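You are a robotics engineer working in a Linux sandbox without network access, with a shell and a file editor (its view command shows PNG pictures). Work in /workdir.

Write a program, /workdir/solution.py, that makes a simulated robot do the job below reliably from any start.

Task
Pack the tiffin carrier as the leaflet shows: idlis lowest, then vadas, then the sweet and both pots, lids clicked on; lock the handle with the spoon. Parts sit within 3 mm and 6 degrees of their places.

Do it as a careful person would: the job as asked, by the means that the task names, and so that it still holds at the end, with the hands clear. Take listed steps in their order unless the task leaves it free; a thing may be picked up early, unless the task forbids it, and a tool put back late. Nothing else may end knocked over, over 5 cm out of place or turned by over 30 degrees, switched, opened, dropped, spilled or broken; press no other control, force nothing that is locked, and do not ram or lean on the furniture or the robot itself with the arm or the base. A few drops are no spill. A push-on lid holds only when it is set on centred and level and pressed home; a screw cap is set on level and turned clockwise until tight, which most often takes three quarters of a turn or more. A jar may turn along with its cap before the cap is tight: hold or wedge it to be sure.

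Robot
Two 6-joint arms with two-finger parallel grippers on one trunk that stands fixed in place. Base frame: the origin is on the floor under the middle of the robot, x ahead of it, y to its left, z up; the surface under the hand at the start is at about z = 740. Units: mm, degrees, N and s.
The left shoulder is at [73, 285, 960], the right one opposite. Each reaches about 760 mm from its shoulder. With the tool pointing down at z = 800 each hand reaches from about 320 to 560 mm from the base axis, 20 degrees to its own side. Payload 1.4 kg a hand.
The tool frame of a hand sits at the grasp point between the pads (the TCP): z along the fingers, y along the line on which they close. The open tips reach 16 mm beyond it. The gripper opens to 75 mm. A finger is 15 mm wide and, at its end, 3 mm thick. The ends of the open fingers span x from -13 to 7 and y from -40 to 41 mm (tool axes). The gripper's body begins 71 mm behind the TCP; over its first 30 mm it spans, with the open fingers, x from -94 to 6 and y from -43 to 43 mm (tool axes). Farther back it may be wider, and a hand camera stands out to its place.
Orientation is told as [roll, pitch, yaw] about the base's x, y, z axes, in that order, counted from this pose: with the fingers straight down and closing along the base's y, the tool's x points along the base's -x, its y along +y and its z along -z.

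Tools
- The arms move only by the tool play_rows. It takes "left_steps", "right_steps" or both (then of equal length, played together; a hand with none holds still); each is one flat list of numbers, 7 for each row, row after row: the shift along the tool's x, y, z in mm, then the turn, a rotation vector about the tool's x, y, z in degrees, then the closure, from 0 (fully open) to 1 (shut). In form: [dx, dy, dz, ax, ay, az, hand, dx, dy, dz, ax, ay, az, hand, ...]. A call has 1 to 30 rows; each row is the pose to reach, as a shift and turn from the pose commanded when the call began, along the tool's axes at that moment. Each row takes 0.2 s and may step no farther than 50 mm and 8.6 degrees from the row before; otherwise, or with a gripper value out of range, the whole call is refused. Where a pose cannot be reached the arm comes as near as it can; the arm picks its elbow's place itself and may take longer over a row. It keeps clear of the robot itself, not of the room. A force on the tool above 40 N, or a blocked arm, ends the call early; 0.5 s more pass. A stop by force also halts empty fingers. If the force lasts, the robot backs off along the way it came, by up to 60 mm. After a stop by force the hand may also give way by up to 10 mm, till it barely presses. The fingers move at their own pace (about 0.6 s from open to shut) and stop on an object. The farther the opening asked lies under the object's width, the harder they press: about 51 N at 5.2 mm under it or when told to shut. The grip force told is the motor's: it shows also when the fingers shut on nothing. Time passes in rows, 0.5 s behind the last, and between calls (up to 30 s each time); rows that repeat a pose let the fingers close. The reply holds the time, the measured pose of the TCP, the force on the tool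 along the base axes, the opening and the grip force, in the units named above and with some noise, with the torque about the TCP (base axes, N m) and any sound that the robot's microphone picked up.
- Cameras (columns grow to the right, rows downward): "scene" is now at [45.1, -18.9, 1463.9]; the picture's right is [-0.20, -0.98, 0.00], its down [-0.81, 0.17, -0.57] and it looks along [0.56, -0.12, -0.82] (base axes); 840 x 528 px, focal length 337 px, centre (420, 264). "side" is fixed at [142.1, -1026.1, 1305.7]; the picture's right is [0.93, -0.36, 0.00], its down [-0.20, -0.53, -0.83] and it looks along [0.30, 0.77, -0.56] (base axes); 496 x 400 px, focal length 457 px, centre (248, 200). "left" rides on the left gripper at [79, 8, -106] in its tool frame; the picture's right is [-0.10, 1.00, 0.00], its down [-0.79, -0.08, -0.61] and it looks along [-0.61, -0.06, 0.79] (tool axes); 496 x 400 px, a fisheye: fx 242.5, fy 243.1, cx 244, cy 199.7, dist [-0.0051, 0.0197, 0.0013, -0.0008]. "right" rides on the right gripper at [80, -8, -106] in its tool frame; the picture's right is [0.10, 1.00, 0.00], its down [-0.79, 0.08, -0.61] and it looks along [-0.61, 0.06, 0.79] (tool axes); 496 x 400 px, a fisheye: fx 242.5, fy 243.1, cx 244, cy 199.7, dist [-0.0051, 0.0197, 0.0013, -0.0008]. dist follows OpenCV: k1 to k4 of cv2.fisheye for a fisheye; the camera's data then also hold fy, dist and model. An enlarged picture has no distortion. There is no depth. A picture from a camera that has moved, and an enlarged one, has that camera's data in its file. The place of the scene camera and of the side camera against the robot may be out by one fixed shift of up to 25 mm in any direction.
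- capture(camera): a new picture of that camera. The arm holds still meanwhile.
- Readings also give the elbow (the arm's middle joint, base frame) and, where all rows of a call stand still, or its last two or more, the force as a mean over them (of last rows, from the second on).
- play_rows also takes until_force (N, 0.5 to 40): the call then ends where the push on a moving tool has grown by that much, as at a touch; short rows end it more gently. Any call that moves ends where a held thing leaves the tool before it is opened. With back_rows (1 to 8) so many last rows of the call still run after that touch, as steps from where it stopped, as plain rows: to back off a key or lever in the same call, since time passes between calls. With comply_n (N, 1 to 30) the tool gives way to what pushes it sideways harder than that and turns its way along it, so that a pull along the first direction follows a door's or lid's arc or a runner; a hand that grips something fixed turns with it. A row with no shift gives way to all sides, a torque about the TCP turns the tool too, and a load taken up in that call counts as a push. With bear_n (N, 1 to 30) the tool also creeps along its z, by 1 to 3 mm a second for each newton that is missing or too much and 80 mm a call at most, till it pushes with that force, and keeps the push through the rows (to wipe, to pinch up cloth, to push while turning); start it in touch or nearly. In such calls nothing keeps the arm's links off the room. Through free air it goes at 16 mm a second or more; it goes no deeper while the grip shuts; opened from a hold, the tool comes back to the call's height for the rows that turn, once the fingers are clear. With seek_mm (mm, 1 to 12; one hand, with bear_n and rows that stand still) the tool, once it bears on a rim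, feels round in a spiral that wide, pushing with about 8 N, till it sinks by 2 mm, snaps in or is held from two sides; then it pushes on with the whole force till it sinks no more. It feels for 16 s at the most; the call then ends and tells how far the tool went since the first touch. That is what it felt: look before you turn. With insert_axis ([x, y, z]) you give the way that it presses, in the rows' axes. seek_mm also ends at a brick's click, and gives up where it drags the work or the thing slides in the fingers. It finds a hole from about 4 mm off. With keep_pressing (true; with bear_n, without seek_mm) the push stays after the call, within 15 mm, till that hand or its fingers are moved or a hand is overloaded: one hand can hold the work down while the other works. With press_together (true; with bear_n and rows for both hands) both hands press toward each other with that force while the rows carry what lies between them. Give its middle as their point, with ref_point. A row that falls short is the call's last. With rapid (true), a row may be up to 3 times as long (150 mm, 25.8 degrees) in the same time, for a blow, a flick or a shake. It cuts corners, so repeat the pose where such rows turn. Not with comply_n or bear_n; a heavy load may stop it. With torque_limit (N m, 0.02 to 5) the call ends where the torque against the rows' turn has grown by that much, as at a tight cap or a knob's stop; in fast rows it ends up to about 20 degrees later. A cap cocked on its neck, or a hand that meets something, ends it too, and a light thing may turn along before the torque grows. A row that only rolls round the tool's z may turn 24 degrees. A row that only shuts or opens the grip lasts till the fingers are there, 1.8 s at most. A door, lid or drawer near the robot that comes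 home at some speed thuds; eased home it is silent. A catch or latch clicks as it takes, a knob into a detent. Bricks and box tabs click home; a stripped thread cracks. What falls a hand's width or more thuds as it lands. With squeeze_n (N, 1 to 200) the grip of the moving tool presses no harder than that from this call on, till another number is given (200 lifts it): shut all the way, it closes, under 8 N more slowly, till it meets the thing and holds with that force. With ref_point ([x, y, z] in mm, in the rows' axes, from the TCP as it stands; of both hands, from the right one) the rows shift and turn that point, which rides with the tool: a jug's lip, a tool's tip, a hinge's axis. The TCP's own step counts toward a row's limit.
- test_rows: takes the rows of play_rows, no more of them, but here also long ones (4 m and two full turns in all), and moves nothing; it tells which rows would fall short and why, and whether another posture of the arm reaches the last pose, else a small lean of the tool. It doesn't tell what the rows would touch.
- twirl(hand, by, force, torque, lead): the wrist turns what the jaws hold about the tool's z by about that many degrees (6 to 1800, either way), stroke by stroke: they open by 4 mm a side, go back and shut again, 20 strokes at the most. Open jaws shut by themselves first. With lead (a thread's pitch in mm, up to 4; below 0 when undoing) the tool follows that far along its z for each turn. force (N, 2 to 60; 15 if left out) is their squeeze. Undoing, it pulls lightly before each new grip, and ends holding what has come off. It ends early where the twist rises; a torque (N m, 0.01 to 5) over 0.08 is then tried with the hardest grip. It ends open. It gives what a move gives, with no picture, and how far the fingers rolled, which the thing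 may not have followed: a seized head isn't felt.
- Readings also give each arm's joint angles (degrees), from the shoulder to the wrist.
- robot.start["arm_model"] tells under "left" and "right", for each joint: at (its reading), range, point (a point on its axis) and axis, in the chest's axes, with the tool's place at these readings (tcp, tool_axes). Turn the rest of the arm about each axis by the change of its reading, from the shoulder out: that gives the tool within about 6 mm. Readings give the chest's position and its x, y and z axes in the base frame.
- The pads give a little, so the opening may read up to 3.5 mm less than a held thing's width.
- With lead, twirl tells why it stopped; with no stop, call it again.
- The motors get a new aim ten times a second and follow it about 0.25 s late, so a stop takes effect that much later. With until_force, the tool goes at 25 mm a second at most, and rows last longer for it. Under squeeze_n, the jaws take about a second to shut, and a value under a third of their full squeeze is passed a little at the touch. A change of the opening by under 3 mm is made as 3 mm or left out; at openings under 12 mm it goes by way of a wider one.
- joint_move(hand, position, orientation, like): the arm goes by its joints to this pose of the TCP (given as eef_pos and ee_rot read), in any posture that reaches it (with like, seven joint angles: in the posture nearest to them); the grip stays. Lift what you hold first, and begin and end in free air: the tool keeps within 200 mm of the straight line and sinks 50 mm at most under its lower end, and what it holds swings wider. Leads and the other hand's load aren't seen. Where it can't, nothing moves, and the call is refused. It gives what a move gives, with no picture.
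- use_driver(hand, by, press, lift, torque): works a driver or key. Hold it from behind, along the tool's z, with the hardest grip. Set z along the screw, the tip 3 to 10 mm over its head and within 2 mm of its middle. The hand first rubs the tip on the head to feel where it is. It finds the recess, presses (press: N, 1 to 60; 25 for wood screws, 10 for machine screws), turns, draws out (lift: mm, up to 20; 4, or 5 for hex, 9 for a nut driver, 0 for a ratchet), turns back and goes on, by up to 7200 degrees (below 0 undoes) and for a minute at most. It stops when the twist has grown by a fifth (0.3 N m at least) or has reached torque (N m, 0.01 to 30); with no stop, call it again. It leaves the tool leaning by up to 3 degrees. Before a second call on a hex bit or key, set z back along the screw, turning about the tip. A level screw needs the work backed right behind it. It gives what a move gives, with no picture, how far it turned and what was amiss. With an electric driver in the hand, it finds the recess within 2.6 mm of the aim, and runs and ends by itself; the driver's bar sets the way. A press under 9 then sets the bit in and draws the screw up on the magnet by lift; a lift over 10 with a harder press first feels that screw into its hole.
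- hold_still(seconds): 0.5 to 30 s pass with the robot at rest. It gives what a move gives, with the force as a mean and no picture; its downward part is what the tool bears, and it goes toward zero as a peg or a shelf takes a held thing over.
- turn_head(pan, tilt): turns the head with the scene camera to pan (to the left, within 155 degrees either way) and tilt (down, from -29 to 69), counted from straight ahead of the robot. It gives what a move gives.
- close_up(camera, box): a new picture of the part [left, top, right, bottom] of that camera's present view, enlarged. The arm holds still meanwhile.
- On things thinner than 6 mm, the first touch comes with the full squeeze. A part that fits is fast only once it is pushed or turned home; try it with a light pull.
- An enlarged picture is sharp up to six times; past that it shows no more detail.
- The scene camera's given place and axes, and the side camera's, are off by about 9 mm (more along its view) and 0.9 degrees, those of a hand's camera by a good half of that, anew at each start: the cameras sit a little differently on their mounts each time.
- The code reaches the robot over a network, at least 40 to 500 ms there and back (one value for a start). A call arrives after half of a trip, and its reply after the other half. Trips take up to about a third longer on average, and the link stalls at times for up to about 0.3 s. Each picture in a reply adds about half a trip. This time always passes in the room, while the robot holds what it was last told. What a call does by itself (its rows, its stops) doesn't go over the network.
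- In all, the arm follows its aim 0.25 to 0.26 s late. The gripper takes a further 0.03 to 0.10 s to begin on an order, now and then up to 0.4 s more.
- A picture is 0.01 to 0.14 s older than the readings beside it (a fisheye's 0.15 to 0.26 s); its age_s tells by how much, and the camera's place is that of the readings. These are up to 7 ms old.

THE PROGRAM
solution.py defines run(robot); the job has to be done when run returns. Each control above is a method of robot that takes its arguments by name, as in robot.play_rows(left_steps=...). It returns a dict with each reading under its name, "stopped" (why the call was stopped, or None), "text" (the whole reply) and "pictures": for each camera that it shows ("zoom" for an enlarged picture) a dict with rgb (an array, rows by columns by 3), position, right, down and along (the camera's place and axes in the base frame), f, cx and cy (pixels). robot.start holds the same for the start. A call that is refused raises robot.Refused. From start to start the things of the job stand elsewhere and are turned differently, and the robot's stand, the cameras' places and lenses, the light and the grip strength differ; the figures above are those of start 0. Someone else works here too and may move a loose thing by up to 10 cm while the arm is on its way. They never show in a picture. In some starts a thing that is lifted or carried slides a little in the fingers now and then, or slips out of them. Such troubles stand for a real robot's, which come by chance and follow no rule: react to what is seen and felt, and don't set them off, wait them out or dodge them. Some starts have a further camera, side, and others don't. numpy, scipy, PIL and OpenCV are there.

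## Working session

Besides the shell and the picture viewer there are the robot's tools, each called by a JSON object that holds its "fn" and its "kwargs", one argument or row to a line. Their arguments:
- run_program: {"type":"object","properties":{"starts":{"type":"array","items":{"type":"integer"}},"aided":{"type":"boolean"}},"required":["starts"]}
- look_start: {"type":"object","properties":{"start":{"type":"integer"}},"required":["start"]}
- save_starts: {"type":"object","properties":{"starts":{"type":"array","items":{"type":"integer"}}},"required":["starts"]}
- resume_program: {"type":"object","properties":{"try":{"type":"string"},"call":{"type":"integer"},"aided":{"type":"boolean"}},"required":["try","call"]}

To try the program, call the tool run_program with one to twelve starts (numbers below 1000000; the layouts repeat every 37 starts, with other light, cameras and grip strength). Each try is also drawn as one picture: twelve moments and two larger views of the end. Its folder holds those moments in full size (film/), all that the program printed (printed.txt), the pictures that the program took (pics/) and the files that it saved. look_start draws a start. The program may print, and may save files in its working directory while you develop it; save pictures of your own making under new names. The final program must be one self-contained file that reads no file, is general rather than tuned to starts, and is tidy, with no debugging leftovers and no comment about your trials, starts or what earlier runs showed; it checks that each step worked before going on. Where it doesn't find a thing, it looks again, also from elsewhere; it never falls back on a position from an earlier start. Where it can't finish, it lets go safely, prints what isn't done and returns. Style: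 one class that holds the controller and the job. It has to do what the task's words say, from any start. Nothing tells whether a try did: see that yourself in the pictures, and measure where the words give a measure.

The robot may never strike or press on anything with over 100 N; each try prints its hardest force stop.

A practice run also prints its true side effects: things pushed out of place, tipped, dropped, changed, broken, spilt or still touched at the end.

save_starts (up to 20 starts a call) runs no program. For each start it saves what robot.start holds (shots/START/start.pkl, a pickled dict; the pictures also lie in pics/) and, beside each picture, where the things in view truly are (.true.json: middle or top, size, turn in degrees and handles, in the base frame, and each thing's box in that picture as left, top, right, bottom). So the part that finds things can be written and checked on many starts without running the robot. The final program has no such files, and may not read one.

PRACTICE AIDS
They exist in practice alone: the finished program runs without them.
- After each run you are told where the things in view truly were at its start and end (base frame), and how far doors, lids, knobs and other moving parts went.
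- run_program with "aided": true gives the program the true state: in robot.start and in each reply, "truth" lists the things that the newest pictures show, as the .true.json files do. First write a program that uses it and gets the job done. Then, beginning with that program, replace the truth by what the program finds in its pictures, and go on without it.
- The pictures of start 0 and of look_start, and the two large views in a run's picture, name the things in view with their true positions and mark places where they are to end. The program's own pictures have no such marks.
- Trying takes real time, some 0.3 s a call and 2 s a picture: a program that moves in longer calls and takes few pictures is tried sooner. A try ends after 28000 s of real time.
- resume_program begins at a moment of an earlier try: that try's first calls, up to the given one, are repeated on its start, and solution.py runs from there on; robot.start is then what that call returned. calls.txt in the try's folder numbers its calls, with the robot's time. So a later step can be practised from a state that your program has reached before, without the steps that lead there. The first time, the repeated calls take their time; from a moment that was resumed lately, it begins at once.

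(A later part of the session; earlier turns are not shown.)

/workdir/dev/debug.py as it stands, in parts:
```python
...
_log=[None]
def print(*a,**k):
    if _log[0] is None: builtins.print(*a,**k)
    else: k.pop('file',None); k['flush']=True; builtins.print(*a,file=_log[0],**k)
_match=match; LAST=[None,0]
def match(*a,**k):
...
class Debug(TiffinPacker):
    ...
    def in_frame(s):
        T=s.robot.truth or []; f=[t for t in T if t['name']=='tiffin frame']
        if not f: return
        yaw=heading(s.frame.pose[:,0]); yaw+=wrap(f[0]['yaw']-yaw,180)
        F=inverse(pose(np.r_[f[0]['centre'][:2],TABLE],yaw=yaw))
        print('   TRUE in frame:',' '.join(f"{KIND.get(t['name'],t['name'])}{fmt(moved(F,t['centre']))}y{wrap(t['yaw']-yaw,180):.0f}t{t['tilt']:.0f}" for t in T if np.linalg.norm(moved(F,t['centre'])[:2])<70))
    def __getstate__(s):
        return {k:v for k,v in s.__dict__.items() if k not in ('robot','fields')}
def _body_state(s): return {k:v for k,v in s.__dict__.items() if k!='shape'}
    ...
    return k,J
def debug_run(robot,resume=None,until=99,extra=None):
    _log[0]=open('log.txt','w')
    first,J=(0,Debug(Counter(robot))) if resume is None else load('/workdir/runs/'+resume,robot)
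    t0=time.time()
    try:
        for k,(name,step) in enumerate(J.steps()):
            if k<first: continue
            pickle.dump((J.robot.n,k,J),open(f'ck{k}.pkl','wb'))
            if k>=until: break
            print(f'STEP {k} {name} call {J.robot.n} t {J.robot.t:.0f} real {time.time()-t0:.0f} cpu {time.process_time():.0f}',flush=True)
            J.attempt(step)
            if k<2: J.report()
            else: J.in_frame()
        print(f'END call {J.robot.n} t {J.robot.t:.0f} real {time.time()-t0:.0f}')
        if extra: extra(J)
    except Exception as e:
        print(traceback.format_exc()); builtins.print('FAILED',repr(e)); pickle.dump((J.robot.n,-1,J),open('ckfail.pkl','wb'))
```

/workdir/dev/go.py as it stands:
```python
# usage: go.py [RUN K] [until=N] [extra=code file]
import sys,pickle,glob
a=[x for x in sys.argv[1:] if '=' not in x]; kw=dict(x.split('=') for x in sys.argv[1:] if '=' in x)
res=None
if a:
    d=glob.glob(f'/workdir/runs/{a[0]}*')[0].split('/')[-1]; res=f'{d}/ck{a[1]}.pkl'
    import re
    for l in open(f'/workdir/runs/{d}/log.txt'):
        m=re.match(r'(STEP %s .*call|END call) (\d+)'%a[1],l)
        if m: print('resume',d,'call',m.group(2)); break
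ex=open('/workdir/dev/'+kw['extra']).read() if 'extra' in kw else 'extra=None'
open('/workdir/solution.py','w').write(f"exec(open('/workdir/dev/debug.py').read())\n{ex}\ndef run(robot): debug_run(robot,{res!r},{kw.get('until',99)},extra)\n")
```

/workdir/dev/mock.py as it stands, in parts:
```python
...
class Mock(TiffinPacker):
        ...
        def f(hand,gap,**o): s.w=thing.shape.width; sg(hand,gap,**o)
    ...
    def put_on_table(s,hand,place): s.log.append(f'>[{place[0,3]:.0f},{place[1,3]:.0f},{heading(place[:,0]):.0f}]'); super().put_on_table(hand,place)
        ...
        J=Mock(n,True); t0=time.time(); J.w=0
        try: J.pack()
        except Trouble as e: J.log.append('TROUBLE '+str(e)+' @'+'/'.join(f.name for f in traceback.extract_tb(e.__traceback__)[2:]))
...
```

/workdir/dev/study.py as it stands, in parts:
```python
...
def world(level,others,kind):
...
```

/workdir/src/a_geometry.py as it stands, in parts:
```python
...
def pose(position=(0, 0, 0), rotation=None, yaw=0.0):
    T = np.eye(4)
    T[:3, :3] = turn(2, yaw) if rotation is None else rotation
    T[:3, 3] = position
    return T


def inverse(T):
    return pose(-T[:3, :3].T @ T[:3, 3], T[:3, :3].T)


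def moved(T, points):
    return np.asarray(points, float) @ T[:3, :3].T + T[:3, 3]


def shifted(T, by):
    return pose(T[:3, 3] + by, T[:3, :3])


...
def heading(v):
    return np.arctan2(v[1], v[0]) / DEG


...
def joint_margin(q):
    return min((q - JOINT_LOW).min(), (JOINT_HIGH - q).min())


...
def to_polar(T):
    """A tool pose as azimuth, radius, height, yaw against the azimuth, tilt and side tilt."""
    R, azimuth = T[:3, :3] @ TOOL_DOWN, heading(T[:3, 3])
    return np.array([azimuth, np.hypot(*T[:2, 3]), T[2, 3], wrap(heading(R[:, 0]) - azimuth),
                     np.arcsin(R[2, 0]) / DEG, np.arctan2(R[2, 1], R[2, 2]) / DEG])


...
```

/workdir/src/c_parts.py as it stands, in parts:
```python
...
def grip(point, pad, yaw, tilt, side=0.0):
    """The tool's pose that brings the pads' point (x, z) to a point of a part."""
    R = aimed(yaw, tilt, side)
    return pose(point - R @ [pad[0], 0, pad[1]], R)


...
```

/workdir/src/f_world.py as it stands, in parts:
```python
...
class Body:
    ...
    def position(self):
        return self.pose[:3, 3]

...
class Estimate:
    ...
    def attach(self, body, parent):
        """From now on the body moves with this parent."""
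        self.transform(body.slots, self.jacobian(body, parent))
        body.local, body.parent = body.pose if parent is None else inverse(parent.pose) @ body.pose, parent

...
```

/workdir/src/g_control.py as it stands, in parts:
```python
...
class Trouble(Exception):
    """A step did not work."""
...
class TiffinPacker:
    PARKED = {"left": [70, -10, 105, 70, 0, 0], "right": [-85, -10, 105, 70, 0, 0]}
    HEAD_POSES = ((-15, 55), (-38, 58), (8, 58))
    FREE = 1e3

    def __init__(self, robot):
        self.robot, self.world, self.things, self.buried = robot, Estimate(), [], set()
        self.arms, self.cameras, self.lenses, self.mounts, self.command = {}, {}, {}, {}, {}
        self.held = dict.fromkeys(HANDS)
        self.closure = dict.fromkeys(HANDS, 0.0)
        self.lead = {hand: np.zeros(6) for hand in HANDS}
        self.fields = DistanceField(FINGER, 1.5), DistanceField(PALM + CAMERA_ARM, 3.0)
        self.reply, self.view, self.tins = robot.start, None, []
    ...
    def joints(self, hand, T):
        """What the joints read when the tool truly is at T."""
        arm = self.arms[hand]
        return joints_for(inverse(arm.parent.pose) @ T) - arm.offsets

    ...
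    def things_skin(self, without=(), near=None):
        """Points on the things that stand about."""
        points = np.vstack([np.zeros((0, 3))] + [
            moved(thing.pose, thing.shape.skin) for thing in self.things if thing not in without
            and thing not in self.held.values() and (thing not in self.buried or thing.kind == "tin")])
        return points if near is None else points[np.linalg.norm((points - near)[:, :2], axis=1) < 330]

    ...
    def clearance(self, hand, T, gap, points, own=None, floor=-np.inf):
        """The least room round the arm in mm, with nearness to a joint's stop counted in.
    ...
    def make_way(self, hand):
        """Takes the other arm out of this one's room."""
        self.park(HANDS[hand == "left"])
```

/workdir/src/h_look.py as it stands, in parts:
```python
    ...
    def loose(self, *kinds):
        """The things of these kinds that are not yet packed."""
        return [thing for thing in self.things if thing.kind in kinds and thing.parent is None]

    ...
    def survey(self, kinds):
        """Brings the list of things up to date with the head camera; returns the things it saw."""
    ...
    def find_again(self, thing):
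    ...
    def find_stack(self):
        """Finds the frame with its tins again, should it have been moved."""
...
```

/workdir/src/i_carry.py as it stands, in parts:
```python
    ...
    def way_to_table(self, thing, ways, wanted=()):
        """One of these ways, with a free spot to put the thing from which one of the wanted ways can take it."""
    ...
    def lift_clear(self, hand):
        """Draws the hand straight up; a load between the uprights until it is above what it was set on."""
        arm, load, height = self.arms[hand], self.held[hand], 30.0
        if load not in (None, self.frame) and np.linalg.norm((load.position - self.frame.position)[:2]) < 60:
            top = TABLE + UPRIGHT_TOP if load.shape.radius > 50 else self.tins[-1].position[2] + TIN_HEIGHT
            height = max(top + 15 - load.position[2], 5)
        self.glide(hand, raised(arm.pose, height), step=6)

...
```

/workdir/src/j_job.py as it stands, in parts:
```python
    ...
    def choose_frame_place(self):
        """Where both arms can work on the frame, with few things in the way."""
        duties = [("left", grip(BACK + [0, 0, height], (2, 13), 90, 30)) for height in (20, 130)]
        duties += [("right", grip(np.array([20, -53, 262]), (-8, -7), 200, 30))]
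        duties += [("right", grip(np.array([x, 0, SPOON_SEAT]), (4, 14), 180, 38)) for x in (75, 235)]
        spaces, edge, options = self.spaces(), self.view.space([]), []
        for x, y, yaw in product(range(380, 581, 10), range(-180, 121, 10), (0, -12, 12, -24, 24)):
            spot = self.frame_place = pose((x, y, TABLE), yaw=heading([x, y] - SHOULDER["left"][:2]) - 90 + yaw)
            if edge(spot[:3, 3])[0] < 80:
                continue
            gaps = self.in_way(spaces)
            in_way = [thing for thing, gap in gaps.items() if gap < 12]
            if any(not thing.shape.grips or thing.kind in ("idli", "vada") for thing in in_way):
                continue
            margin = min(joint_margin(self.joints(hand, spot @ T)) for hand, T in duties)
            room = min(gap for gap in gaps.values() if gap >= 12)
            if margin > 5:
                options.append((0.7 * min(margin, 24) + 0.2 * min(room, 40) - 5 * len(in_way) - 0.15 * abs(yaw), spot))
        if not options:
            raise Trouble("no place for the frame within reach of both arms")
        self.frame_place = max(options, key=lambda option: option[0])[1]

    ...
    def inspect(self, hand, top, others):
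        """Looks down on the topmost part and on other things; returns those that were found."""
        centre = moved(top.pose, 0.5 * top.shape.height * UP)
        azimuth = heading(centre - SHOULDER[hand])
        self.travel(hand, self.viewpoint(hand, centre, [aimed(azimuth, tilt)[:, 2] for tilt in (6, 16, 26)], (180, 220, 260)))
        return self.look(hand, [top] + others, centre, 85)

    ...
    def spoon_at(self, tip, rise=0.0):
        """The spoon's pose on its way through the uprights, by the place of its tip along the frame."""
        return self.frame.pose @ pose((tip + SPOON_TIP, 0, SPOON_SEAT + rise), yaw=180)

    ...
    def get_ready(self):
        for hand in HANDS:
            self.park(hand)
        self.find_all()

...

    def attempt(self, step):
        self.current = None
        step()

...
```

View /tmp/m.png

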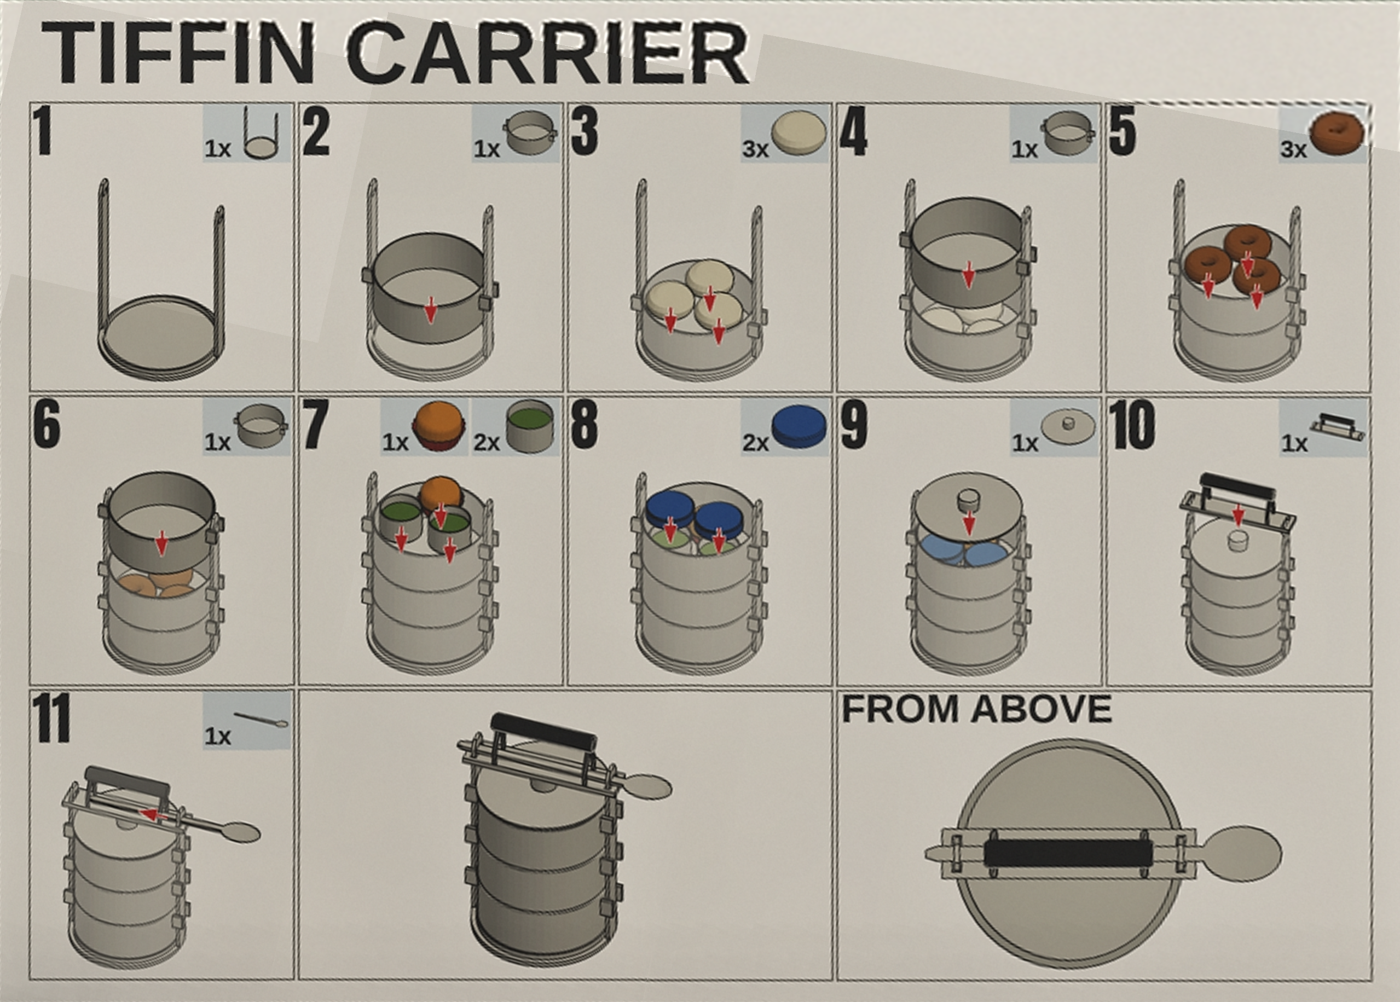

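View /workdir/start0/pics/000_scene.png

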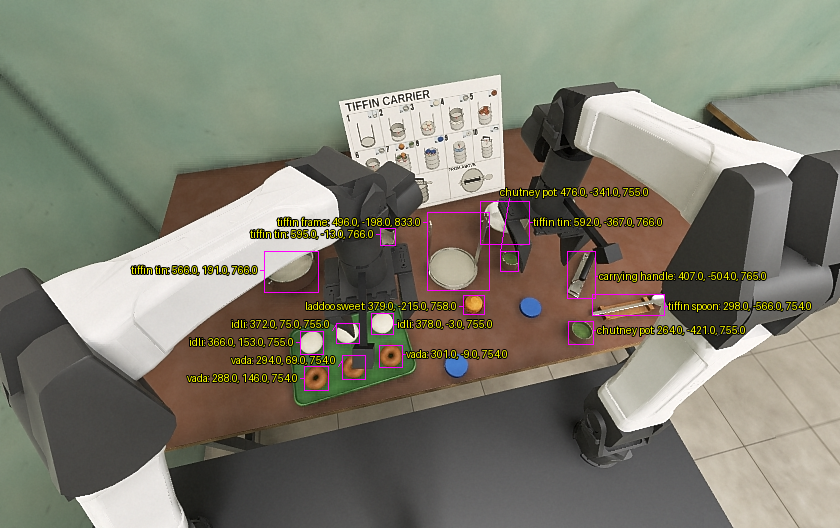

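```bash
cd /workdir; cat > dev/t_spoon.py <<'EOF'
exec(open('/workdir/dev/mock.py').read().split("if __name__")[0])
for n in (0,3,5,7,8,9,10,11,13,16,17,18):
    J=Mock(n,True); J.w=0; J.get_ready(); J.choose_frame_place(); F=J.frame_place
    J.frame.local=F
    out=[]
    for tilt in (26,34,38):
        g=grip(np.array([SPOON_NECK + 8, 0, 3]), (4.5, 13.5), 0, tilt)
        for tip in (83,-68):
            T=J.spoon_at(tip)@g
            q=J.joints('right',T)
            out.append(f"{joint_margin(q):.0f}")
    T=J.spoon_at(83)@g
    print(n,F[:2,3],round(heading(F[:,0])),out,J.joints('right',T).round(), to_polar(shifted(T,-SHOULDER['right'])).round(), J.clearance('right',T,14,J.things_skin()))
EOF
python dev/t_spoon.py
```

```text
0 [ 380. -150.] -145 ['29', '47', '26', '39', '25', '35'] [-16. -56. 150.  60.  29. -45.] [  7. 134. -35.  28.  38.   0.] -59.06890903535341
3 [ 390. -140.] -143 ['31', '50', '27', '41', '25', '37'] [-11. -53. 150.  56.  27. -41.] [  9. 148. -35.  28.  38.   0.] -51.4806488134394
5 [410. -80.] -137 ['35', '51', '29', '50', '27', '46'] [  8. -43. 148.  42.  20. -29.] [ 20. 192. -35.  23.  38.   0.] -45.87018766266275
7 [ 420. -120.] -139 ['35', '51', '30', '49', '28', '44'] [ -6. -41. 147.  45.  26. -40.] [  9. 188. -35.  31.  38.   0.] -24.098177100057413
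8 [ 380. -150.] -145 ['29', '47', '26', '39', '25', '35'] [-16. -56. 150.  60.  29. -45.] [  7. 134. -35.  28.  38.   0.] -59.06890903535341
9 [400.  20.] -129 ['41', '50', '34', '61', '30', '56'] [ 31. -31. 145.  30.  12. -16.] [ 36. 241. -35.  14.  38.   0.] -24.205021454507502
10 [470. -70.] -132 ['45', '48', '41', '59', '38', '60'] [  2. -20. 137.  34.  26. -39.] [ 13. 263. -35.  35.  38.   0.] 37.11971736121549
11 [ 430. -110.] -138 ['37', '51', '32', '52', '29', '47'] [ -4. -37. 146.  42.  26. -39.] [ 10. 203. -35.  32.  38.   0.] -15.023278374637314
13 [450. -90.] -123 ['39', '45', '42', '55', '44', '59'] [-10. -12. 130.  44.  34. -61.] [  4. 265. -35.  53.  38.   0.] 39.0
16 [ 380. -140.] -132 ['29', '48', '29', '43', '28', '39'] [-27. -35. 143.  60.  36. -71.] [ -4. 167. -35.  52.  38.   0.] -0.43548310478418273
17 [ 400. -110.] -140 ['32', '51', '28', '45', '25', '41'] [  0. -49. 150.  48.  23. -33.] [ 15. 169. -35.  25.  38.   0.] -50.327633935962
18 [480. -50.] -130 ['46', '46', '44', '58', '41', '64'] [  5. -15. 134.  32.  26. -38.] [ 15. 283. -35.  35.  38.   0.] 39.0
```

```bash
cd /workdir; python - <<'EOF'
import re
p='src/j_job.py'; s=open(p).read()
s=s.replace("""            margin = min(joint_margin(self.joints(hand, spot @ T)) for hand, T in duties)
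            room = min(gap for gap in gaps.values() if gap >= 12)
            if margin > 5:
""","""            margin = min(joint_margin(self.joints(hand, spot @ T)) for hand, T in duties)
            room = min(gap for gap in gaps.values() if gap >= 12)
            if margin > 5 and self.clearance("right", spot @ duties[-1][1], 14, np.zeros((0, 3))) > 20:
""")
s=s.replace("for x in (75, 235)]","for x in (75, 230)]")
s=s.replace("(0, -12, 12, -24, 24)):","(-12, 0, 12, 24, 34)):").replace("- 0.15 * abs(yaw), spot))","- 0.1 * abs(yaw), spot))")
i=s.index("    def attempt(self, step):")
s=s[:i]+'''    def empty_hand(self, hand):
        """Draws a hand up from where it works and puts its load, if it has one, on a free spot of the table."""
        thing = self.held[hand]
        if self.arms[hand].position[2] < TABLE + 240:
            self.lift_clear(hand)
        if thing is not None:
            self.make_way(hand)
            way = SimpleNamespace(hand=hand, grip=inverse(thing.local), take_room=self.FREE)
            self.put_on_table(hand, self.way_to_table(thing, [way]).place)

    def find_fallen(self):
        """Looks for a thing that got away: in the topmost tin if it was over that, else on the table."""
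        hand, thing = self.fallen
        if self.tins and np.linalg.norm((thing.position - self.frame.position)[:2]) < 70:
            top = self.tins[-1]
            spot = moved(inverse(top.pose), thing.position) * [1, 1, 0]
            heights = {"tin": [TIN_PITCH], "lid": [TIN_PITCH], "handle": [HANDLE_SEAT - top.local[2, 3]], "spoon": []}
            for height in heights.get(thing.kind, [TIN_FLOOR, TIN_FLOOR + 20]):
                yaw = heading((inverse(top.pose) @ thing.pose)[:, 0])
                self.world.put(thing, pose(spot + height * UP, yaw=yaw), [12, 12, 5, 6, 6, 5], top)
                if thing in self.inspect(hand, top, [thing]):
                    self.world.attach(thing, top if thing.shape.radius < 50 else self.frame)
                    self.fallen = None
                    return
        self.world.attach(thing, None)
        self.find_again(thing)
        self.fallen = None

    def recover(self):
        """Gets both hands empty and clear, and finds out anew where things are."""
        for hand in HANDS:
            self.empty_hand(hand)
        if self.tins:
            self.find_stack()
        if self.fallen:
            self.find_fallen()
        if self.frame:
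            self.survey([kind for kind, shape in SHAPES.items() if shape.grips and self.loose(kind)
                         and not (self.tins and kind == "frame")])

    def attempt(self, name, step):
        """Does a step, anew if it goes wrong; returns whether it is done."""
        self.current = None
        for tries in range(self.TRIES):
            try:
                if tries:
                    self.recover()
                step()
                return True
            except (Trouble, self.robot.Refused) as trouble:
                print(f"{name}: {trouble}")
        return False

    def give_up(self):
        for hand in HANDS:
            for move in (self.empty_hand, self.park):
                try:
                    move(hand)
                except (Trouble, self.robot.Refused) as trouble:
                    print(f"clearing the {hand} hand: {trouble}")

    def pack(self):
        steps = self.steps()
        for done, (name, step) in enumerate(steps):
            if not self.attempt(name, step):
                self.give_up()
                print("Not done: " + ", ".join(name for name, _ in steps[done:]))
                return
        print("The tiffin carrier is packed and locked.")


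def run(robot):
    TiffinPacker(robot).pack()
'''
open(p,'w').write(s)
p='src/g_control.py'; s=open(p).read()
s=s.replace("    FREE = 1e3\n","    FREE, TRIES = 1e3, 5\n")
open(p,'w').write(s)
p='dev/debug.py'; s=open(p).read()
s=s.replace("            J.attempt(step)\n","            if not J.attempt(name,step): raise RuntimeError('gave up at '+name)\n")
s=s.replace("    def __getstate__(s):\n        return {k:v for k,v in s.__dict__.items() if k not in ('robot','fields')}","""    def recover(s):
        s.nrec=getattr(s,'nrec',0)+1; print(f'  #{s.robot.n} RECOVER {s.nrec}'); pickle.dump((s.robot.n,-1,s),open(f'ckrec{s.nrec}.pkl','wb')); s.in_frame(); super().recover()
    def __getstate__(s):
        return {k:v for k,v in s.__dict__.items() if k not in ('robot','fields')}""")
s=s.replace("def debug_run(robot,resume=None,until=99,extra=None):\n","def debug_run(robot,resume=None,until=99,extra=None,tries=5):\n    Debug.TRIES=tries\n")
s=s.replace("_match=match;","""_TI=Trouble.__init__
def _ti(s,*a):
    _TI(s,*a)
    if _log[0] is not None: print('   TROUBLE',a[0],'@','/'.join(f.name for f in traceback.extract_stack()[-7:-1]))
Trouble.__init__=_ti
_match=match;""")
open(p,'w').write(s)
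p='dev/go.py'; s=open(p).read()
s=s.replace("{kw.get('until',99)},extra)","{kw.get('until',99)},extra,{kw.get('tries',5)})")
open(p,'w').write(s)
p='dev/mock.py'; s=open(p).read()
s=s.replace("try: J.pack()","try:\n            for nm,st in J.steps(): J.current=None; st()")
open(p,'w').write(s)
EOF
python dev/t_spoon.py; (python dev/mock.py 0 > /tmp/m0.txt 2>&1 &) ; python dev/mock.py 9; sleep 10; cat /tmp/m0.txt
```

```text
0 [ 380. -140.] -120 ['27', '44', '26', '48', '25', '45'] [-30. -15. 132.  63.  38. -90.] [-11. 209. -35.  71.  38.   0.] 39.0
3 [ 400. -130.] -130 ['33', '48', '34', '48', '34', '44'] [-21. -28. 141.  54.  36. -67.] [ -2. 193. -35.  52.  38.   0.] 26.29444165452088
5 [410. -80.] -125 ['38', '49', '37', '54', '35', '50'] [ -7. -26. 140.  46.  33. -56.] [  9. 219. -35.  46.  38.   0.] 36.41810934078214
7 [ 410. -120.] -128 ['35', '48', '36', '51', '36', '47'] [-18. -25. 139.  51.  35. -65.] [ -0. 208. -35.  52.  38.   0.] 39.0
8 [520. -10.] -136 ['50', '43', '48', '57', '44', '64'] [ 19.  -9. 131.  23.  15. -20.] [ 24. 322. -35.  20.  38.   0.] 39.0
9 [400.  20.] -117 ['45', '48', '41', '59', '38', '60'] [ 15. -20. 137.  34.  27. -40.] [ 26. 261. -35.  36.  38.   0.] 39.0
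10 [470. -70.] -132 ['45', '48', '41', '59', '38', '60'] [  2. -20. 137.  34.  26. -39.] [ 13. 263. -35.  35.  38.   0.] 37.11971736121549
11 [ 430. -110.] -126 ['37', '47', '39', '56', '40', '52'] [-15. -19. 135.  48.  35. -64.] [  1. 235. -35.  53.  38.   0.] 39.0
13 [450. -90.] -123 ['39', '45', '42', '55', '44', '59'] [-10. -12. 130.  44.  34. -61.] [  4. 265. -35.  53.  38.   0.] 39.0
16 [500. -20.] -138 ['51', '46', '43', '59', '39', '66'] [ 20. -16. 136.  24.  13. -17.] [ 25. 297. -35.  17.  38.   0.] 33.71740514726116
17 [ 400. -110.] -128 ['35', '49', '35', '49', '34', '45'] [-16. -29. 141.  51.  35. -62.] [  3. 198. -35.  49.  38.   0.] 25.929713306177547
18 [480. -50.] -130 ['46', '46', '44', '58', '41', '64'] [  5. -15. 134.  32.  26. -38.] [ 15. 283. -35.  35.  38.   0.] 39.0
9 93s rows 2275 frame:r54/0(39,39) >[400,20,-117] tin:l52/0(9,16) >[600,-40,60] tin:r22/0(27,14) idli:l30/8(14,6) p2 p7 idli:l30/-7(16,6) p2 p7 idli:l42/-0(21,6) tin:r22/0(39,14) vada:l32/8(7,7) p3 p7 vada:l30/-8(15,6) p3 p7 vada:l44/1(20,6) PULL tin:l32/0(39,19) laddoo:l44/0(19,7) pot:r40/0(13,9) pot:l0/0(9,20) >[520,60,70] pot:l40/0(14,4) TROUBLE no clear way for the left arm @set_in/fetch/take/take/grasp/travel
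0 95s rows 3650 laddoo:r26/0(34,27) >[320,-260,-20] frame:r15/0(39,39) >[380,-140,-120] tin:r32/0(39,13) idli:l24/7(16,4) p2 p7 idli:l30/-7(18,6) p2 p7 idli:l42/-0(17,6) tin:r12/0(25,19) vada:l32/8(16,7) p3 p7 vada:l30/-8(17,6) p3 p7 vada:l42/0(16,6) tin:l32/0(39,19) laddoo:l44/0(14,7) pot:r40/0(22,9) pot:r10/0(23,5) cap:r38/0(26,5) pressr0 cap:r10/0(39,5) pressr0 lid:r38/0(36,16) handle:r20/0(39,28) spoon:r0/0(7,15) >[380,-500,-90] spoon:r34/0(19,39)
```

```bash
cd /workdir; python dev/go.py until=8 tries=2; cat solution.py
```

```text
exec(open('/workdir/dev/debug.py').read())
extra=None
def run(robot): debug_run(robot,None,8,extra,2)
```

{"fn": "run_program", "kwargs": {
  "starts": [0,5,10,13],
  "aided": true
}}

```text
start 0: the program ran to its end; ended at 812 s after 488 calls; force stops 0; side effects: none; picture: runs/017_start0/film.png
truly, at the start (base frame, mm): tiffin frame middle [496.0, -198.0, 833.0], turned 89.0 degrees; tiffin tin middle [595.0, -13.0, 766.0], turned -27.0 degrees; tiffin tin middle [592.0, -367.0, 766.0], turned 97.0 degrees; tiffin tin middle [566.0, 191.0, 766.0], turned -54.0 degrees; idli middle [366.0, 153.0, 755.0], turned -85.0 degrees; vada middle [288.0, 146.0, 754.0], turned -85.0 degrees; idli middle [372.0, 75.0, 755.0], turned -85.0 degrees; vada middle [294.0, 69.0, 754.0], turned -85.0 degrees; idli middle [378.0, -3.0, 755.0], turned -85.0 degrees; vada middle [301.0, -9.0, 754.0], turned -85.0 degrees; chutney pot middle [264.0, -421.0, 755.0], turned -159.0 degrees; chutney pot middle [476.0, -341.0, 755.0], turned 57.0 degrees; laddoo sweet middle [379.0, -215.0, 758.0], turned -168.0 degrees; tiffin lid middle [652.0, -545.0, 752.0], turned 178.0 degrees; carrying handle middle [407.0, -504.0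, 765.0], turned 135.0 degrees; tiffin spoon middle [298.0, -566.0, 754.0], turned -90.0 degrees
truly, at the end (base frame, mm): tiffin frame middle [537.0, -11.0, 833.0], turned 49.0 degrees; tiffin tin middle [641.0, -144.0, 766.0], turned 0.0 degrees; tiffin tin middle [592.0, -367.0, 766.0], turned 97.0 degrees; tiffin tin middle [538.0, -10.0, 770.0], turned 49.0 degrees; idli middle [366.0, 153.0, 755.0], turned -85.0 degrees; vada middle [288.0, 146.0, 754.0], turned -85.0 degrees; idli middle [372.0, 75.0, 755.0], turned -85.0 degrees; vada middle [294.0, 69.0, 754.0], turned -85.0 degrees; idli middle [555.0, 16.0, 761.0], turned -90.0 degrees; vada middle [301.0, -9.0, 754.0], turned -85.0 degrees; chutney pot middle [264.0, -421.0, 755.0], turned -159.0 degrees; chutney pot middle [476.0, -341.0, 755.0], turned 57.0 degrees; laddoo sweet middle [379.0, -215.0, 758.0], turned -168.0 degrees; tiffin lid middle [652.0, -545.0, 752.0], turned 178.0 degrees; carrying handle middle [407.0, -504.0, 765.0], turned 135.0 degrees; tiffin spoon middle [298.0, -566.0, 754.0], turned -90.0 degrees
FAILED RuntimeError('gave up at the first idli')

start 5: the program ran to its end; ended at 567 s after 391 calls; force stops 0; side effects: tiffin tin0 is still touched; picture: runs/017_start5/film.png
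truly, at the start (base frame, mm): tiffin frame middle [613.0, -226.0, 833.0], turned -91.0 degrees; tiffin tin middle [391.0, -150.0, 766.0], turned -15.0 degrees; tiffin tin middle [583.0, -397.0, 766.0], turned 60.0 degrees; tiffin tin middle [608.0, 45.0, 766.0], turned 101.0 degrees; idli middle [424.0, 226.0, 755.0], turned -97.0 degrees; vada middle [347.0, 236.0, 754.0], turned -97.0 degrees; idli middle [414.0, 149.0, 755.0], turned -97.0 degrees; vada middle [337.0, 159.0, 754.0], turned -97.0 degrees; idli middle [404.0, 71.0, 755.0], turned -97.0 degrees; vada middle [327.0, 82.0, 754.0], turned -97.0 degrees; chutney pot middle [274.0, -117.0, 755.0], turned 0.0 degrees; chutney pot middle [259.0, -200.0, 755.0], turned 59.0 degrees; laddoo sweet middle [522.0, -111.0, 758.0], turned 19.0 degrees; tiffin lid middle [591.0, -614.0, 752.0], turned 169.0 degrees; carrying handle middle [403.0, -552.0, 765.0], turned 119.0 degrees; tiffin spoon middle [266.0, -556.0, 754.0], turned -90.0 degrees
truly, at the end (base frame, mm): tiffin frame middle [397.0, -82.0, 833.0], turned -134.0 degrees; tiffin tin middle [396.0, -82.0, 958.0], turned 48.0 degrees; tiffin tin middle [583.0, -397.0, 766.0], turned 60.0 degrees; tiffin tin middle [608.0, 45.0, 766.0], turned 101.0 degrees; idli middle [424.0, 226.0, 755.0], turned -97.0 degrees; vada middle [347.0, 236.0, 754.0], turned -97.0 degrees; idli middle [414.0, 149.0, 755.0], turned -97.0 degrees; vada middle [337.0, 159.0, 754.0], turned -97.0 degrees; idli middle [404.0, 71.0, 755.0], turned -97.0 degrees; vada middle [327.0, 82.0, 754.0], turned -97.0 degrees; chutney pot middle [274.0, -117.0, 755.0], turned 0.0 degrees; chutney pot middle [259.0, -200.0, 755.0], turned 59.0 degrees; laddoo sweet middle [522.0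, -111.0, 758.0], turned 19.0 degrees; tiffin lid middle [591.0, -614.0, 752.0], turned 169.0 degrees; carrying handle middle [403.0, -552.0, 765.0], turned 119.0 degrees; tiffin spoon middle [266.0, -556.0, 754.0], turned -90.0 degrees
FAILED RuntimeError('gave up at the tin for the idlis')

start 10: the program ran to its end; ended at 479 s after 299 calls; force stops 0; side effects: none; picture: runs/017_start10/film.png
truly, at the start (base frame, mm): tiffin frame middle [561.0, -170.0, 833.0], turned -11.0 degrees; tiffin tin middle [551.0, 3.0, 766.0], turned 71.0 degrees; tiffin tin middle [567.0, -343.0, 766.0], turned -5.0 degrees; tiffin tin middle [556.0, 195.0, 766.0], turned -24.0 degrees; idli middle [366.0, 185.0, 755.0], turned -89.0 degrees; vada middle [288.0, 184.0, 754.0], turned -89.0 degrees; idli middle [367.0, 107.0, 755.0], turned -89.0 degrees; vada middle [289.0, 106.0, 754.0], turned -89.0 degrees; idli middle [368.0, 29.0, 755.0], turned -89.0 degrees; vada middle [290.0, 28.0, 754.0], turned -89.0 degrees; chutney pot middle [461.0, -637.0, 755.0], turned 27.0 degrees; chutney pot middle [364.0, -290.0, 755.0], turned 121.0 degrees; laddoo sweet middle [321.0, -92.0, 758.0], turned -160.0 degrees; tiffin lid middle [589.0, -613.0, 752.0], turned -24.0 degrees; carrying handle middle [399.0, -439.0, 765.0], turned 138.0 degrees; tiffin spoon middle [334.0, -615.0, 754.0], turned -116.0 degrees
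truly, at the end (base frame, mm): tiffin frame middle [524.0, 225.0, 833.0], turned 90.0 degrees; tiffin tin middle [524.0, 226.0, 770.0], turned 90.0 degrees; tiffin tin middle [567.0, -343.0, 766.0], turned -5.0 degrees; tiffin tin middle [573.0, 339.0, 766.0], turned -58.0 degrees; idli middle [366.0, 185.0, 755.0], turned -89.0 degrees; vada middle [288.0, 184.0, 754.0], turned -89.0 degrees; idli middle [367.0, 107.0, 755.0], turned -89.0 degrees; vada middle [289.0, 106.0, 754.0], turned -89.0 degrees; idli middle [503.0, 215.0, 761.0], turned -27.0 degrees; vada middle [290.0, 28.0, 754.0], turned -89.0 degrees; chutney pot middle [461.0, -637.0, 755.0], turned 27.0 degrees; chutney pot middle [364.0, -290.0, 755.0], turned 121.0 degrees; laddoo sweet middle [321.0, -92.0, 758.0], turned -160.0 degrees; tiffin lid middle [589.0, -613.0, 752.0], turned -24.0 degrees; carrying handle middle [399.0, -439.0, 765.0], turned 138.0 degrees; tiffin spoon middle [334.0, -615.0, 754.0], turned -116.0 degrees
FAILED RuntimeError('gave up at the first idli')

start 13: the program ran to its end; ended at 841 s after 498 calls; force stops 0; side effects: tiffin idli1 broken; picture: runs/017_start13/film.png
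truly, at the start (base frame, mm): tiffin frame middle [506.0, -123.0, 833.0], turned -67.0 degrees; tiffin tin middle [539.0, 69.0, 766.0], turned 80.0 degrees; tiffin tin middle [593.0, -297.0, 766.0], turned 101.0 degrees; tiffin tin middle [699.0, 277.0, 766.0], turned 36.0 degrees; idli middle [377.0, 328.0, 755.0], turned -85.0 degrees; vada middle [300.0, 321.0, 754.0], turned -85.0 degrees; idli middle [384.0, 250.0, 755.0], turned -85.0 degrees; vada middle [306.0, 243.0, 754.0], turned -85.0 degrees; idli middle [391.0, 173.0, 755.0], turned -85.0 degrees; vada middle [313.0, 166.0, 754.0], turned -85.0 degrees; chutney pot middle [368.0, -185.0, 755.0], turned 10.0 degrees; chutney pot middle [423.0, 67.0, 755.0], turned 137.0 degrees; laddoo sweet middle [318.0, 69.0, 758.0], turned 88.0 degrees; tiffin lid middle [697.0, -476.0, 752.0], turned 122.0 degrees; carrying handle middle [450.0, -460.0, 765.0], turned 149.0 degrees; tiffin spoon middle [296.0, -462.0, 754.0], turned -109.0 degrees
truly, at the end (base frame, mm): tiffin frame middle [449.0, -98.0, 833.0], turned -122.0 degrees; tiffin tin middle [449.0, -97.0, 770.0], turned -122.0 degrees; tiffin tin middle [593.0, -297.0, 766.0], turned 101.0 degrees; tiffin tin middle [699.0, 277.0, 766.0], turned 36.0 degrees; idli middle [377.0, 328.0, 755.0], turned -85.0 degrees; vada middle [300.0, 321.0, 754.0], turned -85.0 degrees; idli middle [448.0, -112.0, 761.0], turned -118.0 degrees; vada middle [306.0, 243.0, 754.0], turned -85.0 degrees; idli middle [449.0, -66.0, 761.0], turned -78.0 degrees; vada middle [313.0, 166.0, 754.0], turned -85.0 degrees; chutney pot middle [368.0, -185.0, 755.0], turned 10.0 degrees; chutney pot middle [423.0, 67.0, 755.0], turned 137.0 degrees; laddoo sweet middle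 [318.0, 69.0, 758.0], turned 88.0 degrees; tiffin lid middle [697.0, -476.0, 752.0], turned 122.0 degrees; carrying handle middle [450.0, -460.0, 765.0], turned 149.0 degrees; tiffin spoon middle [296.0, -462.0, 754.0], turned -109.0 degrees
FAILED RuntimeError('gave up at the second idli')
```

```bash
cd /workdir; for s in 0 5 10 13; do echo "=== $s"; grep -v -E '^      (~|#)|^      [a-z]+[0-9]? |^  File|^    [a-z ~]' runs/017_start$s/log.txt | cut -c1-230; done
```

```text
=== 0
STEP 0 finding the parts call 0 t 0 real 0 cpu 2
STEP 1 checking the hands call 25 t 14 real 76 cpu 19
STEP 2 the frame call 59 t 104 real 158 cpu 26
  #59 TAKE tin1 right tilt 32 side 0 room 39/8 at [596 -11 740]
  #81 taken True in hand off [-0.6 -0.6 0.4 -0.6 0.1 1.3]
  #93 TAKE frame0 right tilt 15 side 0 room 20/39 at [496 -197 740]
  #105 taken True in hand off [0.7 -0.1 -1.6 0.2 -0.2 0.5]
   TRUE in frame: frame[0.0 0.0 93.0]y0t0
STEP 3 the tin for the idlis call 117 t 202 real 276 cpu 41
  #117 TAKE tin0 left tilt 52 side 0 room 16/16 at [564 194 740]
  #131 taken True in hand off [0.2 0.0 1.1 0.1 0.1 0.2]
  #145 TAKE tin0 right tilt 32 side 0 room 39/13 at [499 -214 740]
  #161 taken True in hand off [0.2 0.2 0.5 -0.4 -0.0 -0.2]
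   #222 NOTE seat [0.85 0.61 3.86]
   #226 NOTE tin off [-1.02 -0.27 0.70 0.23 0.60 0.53]
   TRUE in frame: frame[0.0 0.0 93.0]y0t0 tin[-1.4 0.0 30.0]y0t0
STEP 4 the first idli call 226 t 376 real 507 cpu 58
  #226 TAKE idli0 left tilt 30 side 8 room 16/6 at [378 -2 744]
   #240 STOPPED play_rows: stopped in row 2 (left hand): the held thing left the tool; the commanded pose is now the measured one
   #240 TEXT stopped in row 2 (left hand): the held thing left the tool; the commanded pose is now the measured one
  #242 taken True in hand off [0.6 0.0 0.4 -0.5 2.7 -0.0]
   #269 NOTE seat [0.91 -1.52 3.90]
   #275 NOTE idli off [12.61 33.91 0.03]
   #275 NOTE push [-15.63 32.65 -0.00] 0.00 [-115.58 0.00 0.00]
  #275 TAKE idli0 left tilt 32 side 8 room 5/6 at [547 3 747]
  #290 taken True in hand off [0.4 0.0 0.7 0.3 0.2 0.1]
   #332 NOTE seat [1.98 -1.41 7.72]
   #338 NOTE idli off [14.77 36.99 0.33]
   #338 NOTE push [-16.47 36.28 -0.00] 0.00 [-114.42 0.00 0.00]
  #338 TAKE idli0 left tilt 32 side 8 room 5/6 at [547 -1 747]
   #362 STOPPED play_rows: stopped in row 2 (left hand): the held thing left the tool; the commanded pose is now the measured one
   #362 TEXT stopped in row 2 (left hand): the held thing left the tool; the commanded pose is now the measured one
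  #364 taken True in hand off [2.2 0.8 -1.8 1.4 0.6 0.5]
   TROUBLE something is in the way of the idli @ <module>/run/debug_run/attempt/put_piece/set_in
the first idli: something is in the way of the idli
  #370 RECOVER 1
   TRUE in frame: frame[0.0 -0.0 93.0]y0t0 tin[-1.4 0.0 30.0]y0t0 idli[-12.5 11.5 82.0]y56t2
  #407 TAKE idli0 left tilt 30 side 8 room 9/6 at [624 103 740]
  #419 taken True in hand off [-0.9 -0.4 3.0 -0.1 1.8 -0.1]
   #454 NOTE seat [-1.36 0.39 2.73]
   #460 NOTE idli off [13.71 29.64 0.01]
   #460 NOTE push [-11.77 30.47 -0.00] 1.83 [190.00 41.00 7.00]
   #488 NOTE idli off [-4.18 10.65 0.15]
   #488 NOTE push [-10.78 3.83 -0.00] 0.00 [-160.44 0.00 0.00]
   TROUBLE the idli is out of reach @ attempt/put_piece/set_in/fetch/move_aside/pull_nearer
the first idli: the idli is out of reach
Traceback (most recent call last):
RuntimeError: gave up at the first idli

=== 5
STEP 0 finding the parts call 0 t 0 real 0 cpu 2
STEP 1 checking the hands call 26 t 14 real 80 cpu 20
STEP 2 the frame call 60 t 109 real 162 cpu 27
  #60 TAKE tin1 right tilt 22 side 0 room 39/39 at [404 -146 740]
  #71 taken True in hand off [-1.3 -1.0 2.3 -2.0 0.8 0.3]
  #81 TAKE frame0 right tilt 30 side 0 room 18/39 at [625 -223 740]
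  #92 taken False
  #92 TAKE frame0 right tilt 42 side 0 room 39/39 at [625 -223 740]
  #105 taken True in hand off [-0.3 1.2 4.1 0.7 0.2 -0.7]
   TRUE in frame: frame[0.0 0.0 93.0]y0t0
STEP 3 the tin for the idlis call 119 t 219 real 301 cpu 48
  #119 TAKE tin1 right tilt 22 side 0 room 39/14 at [481 -257 740]
  #130 taken False
  #130 TAKE tin1 right tilt 22 side 0 room 24/14 at [450 -249 740]
  #142 taken True in hand off [0.5 -0.0 2.5 -1.5 -0.6 0.8]
   TROUBLE the tin does not go down the uprights @ _run_code/<module>/run/debug_run/attempt/stack_tin
the tin for the idlis: the tin does not go down the uprights
  #254 RECOVER 1
   TRUE in frame: frame[0.0 -0.0 93.0]y0t0 tin[2.1 -0.8 217.0]y8t3
  #289 TAKE tin1 right tilt 22 side 0 room 39/14 at [503 -239 740]
  #302 taken True in hand off [0.7 0.1 2.8 -1.4 -0.7 0.3]
   TROUBLE the tin does not go down the uprights @ _run_code/<module>/run/debug_run/attempt/stack_tin
the tin for the idlis: the tin does not go down the uprights
Traceback (most recent call last):
RuntimeError: gave up at the tin for the idlis

=== 10
STEP 0 finding the parts call 0 t 0 real 0 cpu 2
STEP 1 checking the hands call 24 t 15 real 72 cpu 19
STEP 2 the frame call 58 t 103 real 154 cpu 26
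  #58 TAKE frame0 right tilt 15 side 0 room 39/39 at [556 -162 740]
  #68 taken True in hand off [2.5 -0.3 1.3 -0.1 -0.0 -0.0]
   TRUE in frame: frame[-0.0 0.0 93.0]y0t0
STEP 3 the tin for the idlis call 81 t 144 real 206 cpu 36
  #81 TAKE tin0 left tilt 22 side 0 room 31/24 at [543 11 740]
  #98 taken True in hand off [0.1 -1.6 3.6 -1.9 1.2 1.0]
  #115 TAKE tin0 right tilt 22 side 0 room 12/14 at [560 42 740]
  #135 taken True in hand off [-0.6 -0.9 1.4 -2.1 0.2 -1.4]
   TROUBLE the frame is not where it was @ run/debug_run/attempt/stack_tin/lower/watch
the tin for the idlis: the frame is not where it was
  #140 RECOVER 1
   TRUE in frame: frame[0.0 -0.0 93.0]y0t0
  #172 TAKE tin0 right tilt 22 side 0 room 39/14 at [601 -158 740]
  #185 taken True in hand off [-1.3 -0.2 2.5 -1.4 1.1 0.7]
   #223 NOTE seat [0.52 -0.90 -1.00]
   #227 NOTE tin off [-0.50 -1.05 -0.91 0.39 -0.35 0.10]
   TRUE in frame: frame[0.0 0.0 93.0]y0t0 tin[0.7 -0.7 30.0]y1t0
STEP 4 the first idli call 227 t 372 real 541 cpu 74
  #227 TAKE idli0 left tilt 20 side -7 room 16/2 at [361 37 744]
   #238 STOPPED play_rows: stopped in row 2 (left hand): the held thing left the tool; the commanded pose is now the measured one
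   #238 TEXT stopped in row 2 (left hand): the held thing left the tool; the commanded pose is now the measured one
  #240 taken True in hand off [0.9 0.2 0.3 0.4 0.1 -0.1]
   #292 NOTE seat [0.67 0.16 1.61]
   TROUBLE no clear way for the left arm @ attempt/put_piece/check_tin/inspect/travel/travel
the first idli: no clear way for the left arm
  #294 RECOVER 2
   TRUE in frame: frame[0.0 -0.0 93.0]y0t0 tin[-0.6 0.8 30.0]y1t0 idli[-15.6 20.8 21.0]y63t0
   TROUBLE lost the carrier @ run/debug_run/attempt/recover/recover/find_stack
the first idli: lost the carrier
Traceback (most recent call last):
RuntimeError: gave up at the first idli

=== 13
STEP 0 finding the parts call 0 t 0 real 0 cpu 2
STEP 1 checking the hands call 26 t 14 real 81 cpu 20
STEP 2 the frame call 60 t 108 real 168 cpu 27
  #60 TAKE frame0 right tilt 30 side 0 room 39/39 at [522 -120 740]
  #71 taken False
  #71 TAKE frame0 right tilt 42 side 0 room 39/39 at [612 -155 740]
  #85 taken True in hand off [-0.1 0.8 2.2 0.6 0.1 -0.7]
   TRUE in frame: frame[0.0 0.0 93.0]y0t0
STEP 3 the tin for the idlis call 99 t 180 real 260 cpu 44
  #99 TAKE tin0 left tilt 32 side 0 room 39/39 at [551 71 740]
  #125 taken True in hand off [0.1 0.3 -1.1 -0.6 -0.2 0.5]
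  #139 TAKE tin0 right tilt 32 side 0 room 18/13 at [560 79 740]
  #161 taken True in hand off [-0.5 0.0 -1.8 -0.3 -0.4 -1.4]
   #215 NOTE seat [-0.42 1.94 0.03]
   #219 NOTE tin off [0.23 0.01 -0.19 -1.08 -0.97 0.30]
   TRUE in frame: frame[0.0 0.0 93.0]y0t0 tin[0.0 0.0 30.0]y-1t0
STEP 4 the first idli call 219 t 364 real 504 cpu 61
  #219 TAKE idli0 left tilt 30 side 8 room 15/6 at [398 174 744]
   #239 STOPPED play_rows: stopped in row 2 (left hand): the held thing left the tool; the commanded pose is now the measured one
   #239 TEXT stopped in row 2 (left hand): the held thing left the tool; the commanded pose is now the measured one
  #241 taken True in hand off [-0.7 0.0 -1.0 -1.2 2.3 0.3]
   #278 NOTE seat [-0.38 -0.48 3.25]
   #284 NOTE idli off [13.42 32.42 0.04]
   #284 NOTE push [-19.99 28.82 -0.00] 0.00 [-124.75 0.00 0.00]
  #284 TAKE idli0 left tilt 30 side 8 room 5/6 at [477 -95 746]
   #301 STOPPED play_rows: stopped in row 2 (left hand): the held thing left the tool; the commanded pose is now the measured one
   #301 TEXT stopped in row 2 (left hand): the held thing left the tool; the commanded pose is now the measured one
  #303 taken True in hand off [1.7 0.3 1.4 0.4 -0.5 0.5]
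   #336 NOTE seat [-0.40 0.36 1.50]
   #342 NOTE idli off [11.88 26.77 -0.08]
   #342 NOTE push [-16.19 24.39 0.00] 4.41 [190.00 41.00 7.00]
   #363 NOTE idli off [1.39 7.34 0.24]
   #363 NOTE push [-5.46 5.09 -0.00] 5.81 [190.00 41.00 7.00]
   #389 NOTE idli off [-0.45 1.28 0.24]
   TRUE in frame: frame[0.0 0.0 93.0]y0t0 tin[0.8 0.5 30.0]y0t0 idli[-25.4 -14.1 21.0]y43t0
STEP 5 the second idli call 389 t 659 real 866 cpu 95
  #389 TAKE idli1 left tilt 30 side -6 room 14/5 at [390 252 744]
  #409 taken False
  #409 TAKE idli1 left tilt 30 side -6 room 14/5 at [390 252 744]
  #423 taken True in hand off [4.1 -0.7 -1.1 1.1 1.1 -1.5]
   #460 NOTE seat [-0.57 0.32 0.78]
   TROUBLE the idli does not lie in the tin as it should @ <module>/run/debug_run/attempt/put_piece/check_tin
the second idli: the idli does not lie in the tin as it should
  #466 RECOVER 1
   TRUE in frame: frame[0.0 0.0 93.0]y0t0 tin[-0.8 -0.5 30.0]y0t0 idli[12.4 6.6 21.0]y4t1 idli[-27.1 -17.0 21.0]y44t0
   TROUBLE the idli does not lie in the tin as it should @ <module>/run/debug_run/attempt/put_piece/check_tin
the second idli: the idli does not lie in the tin as it should
Traceback (most recent call last):
RuntimeError: gave up at the second idli
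```

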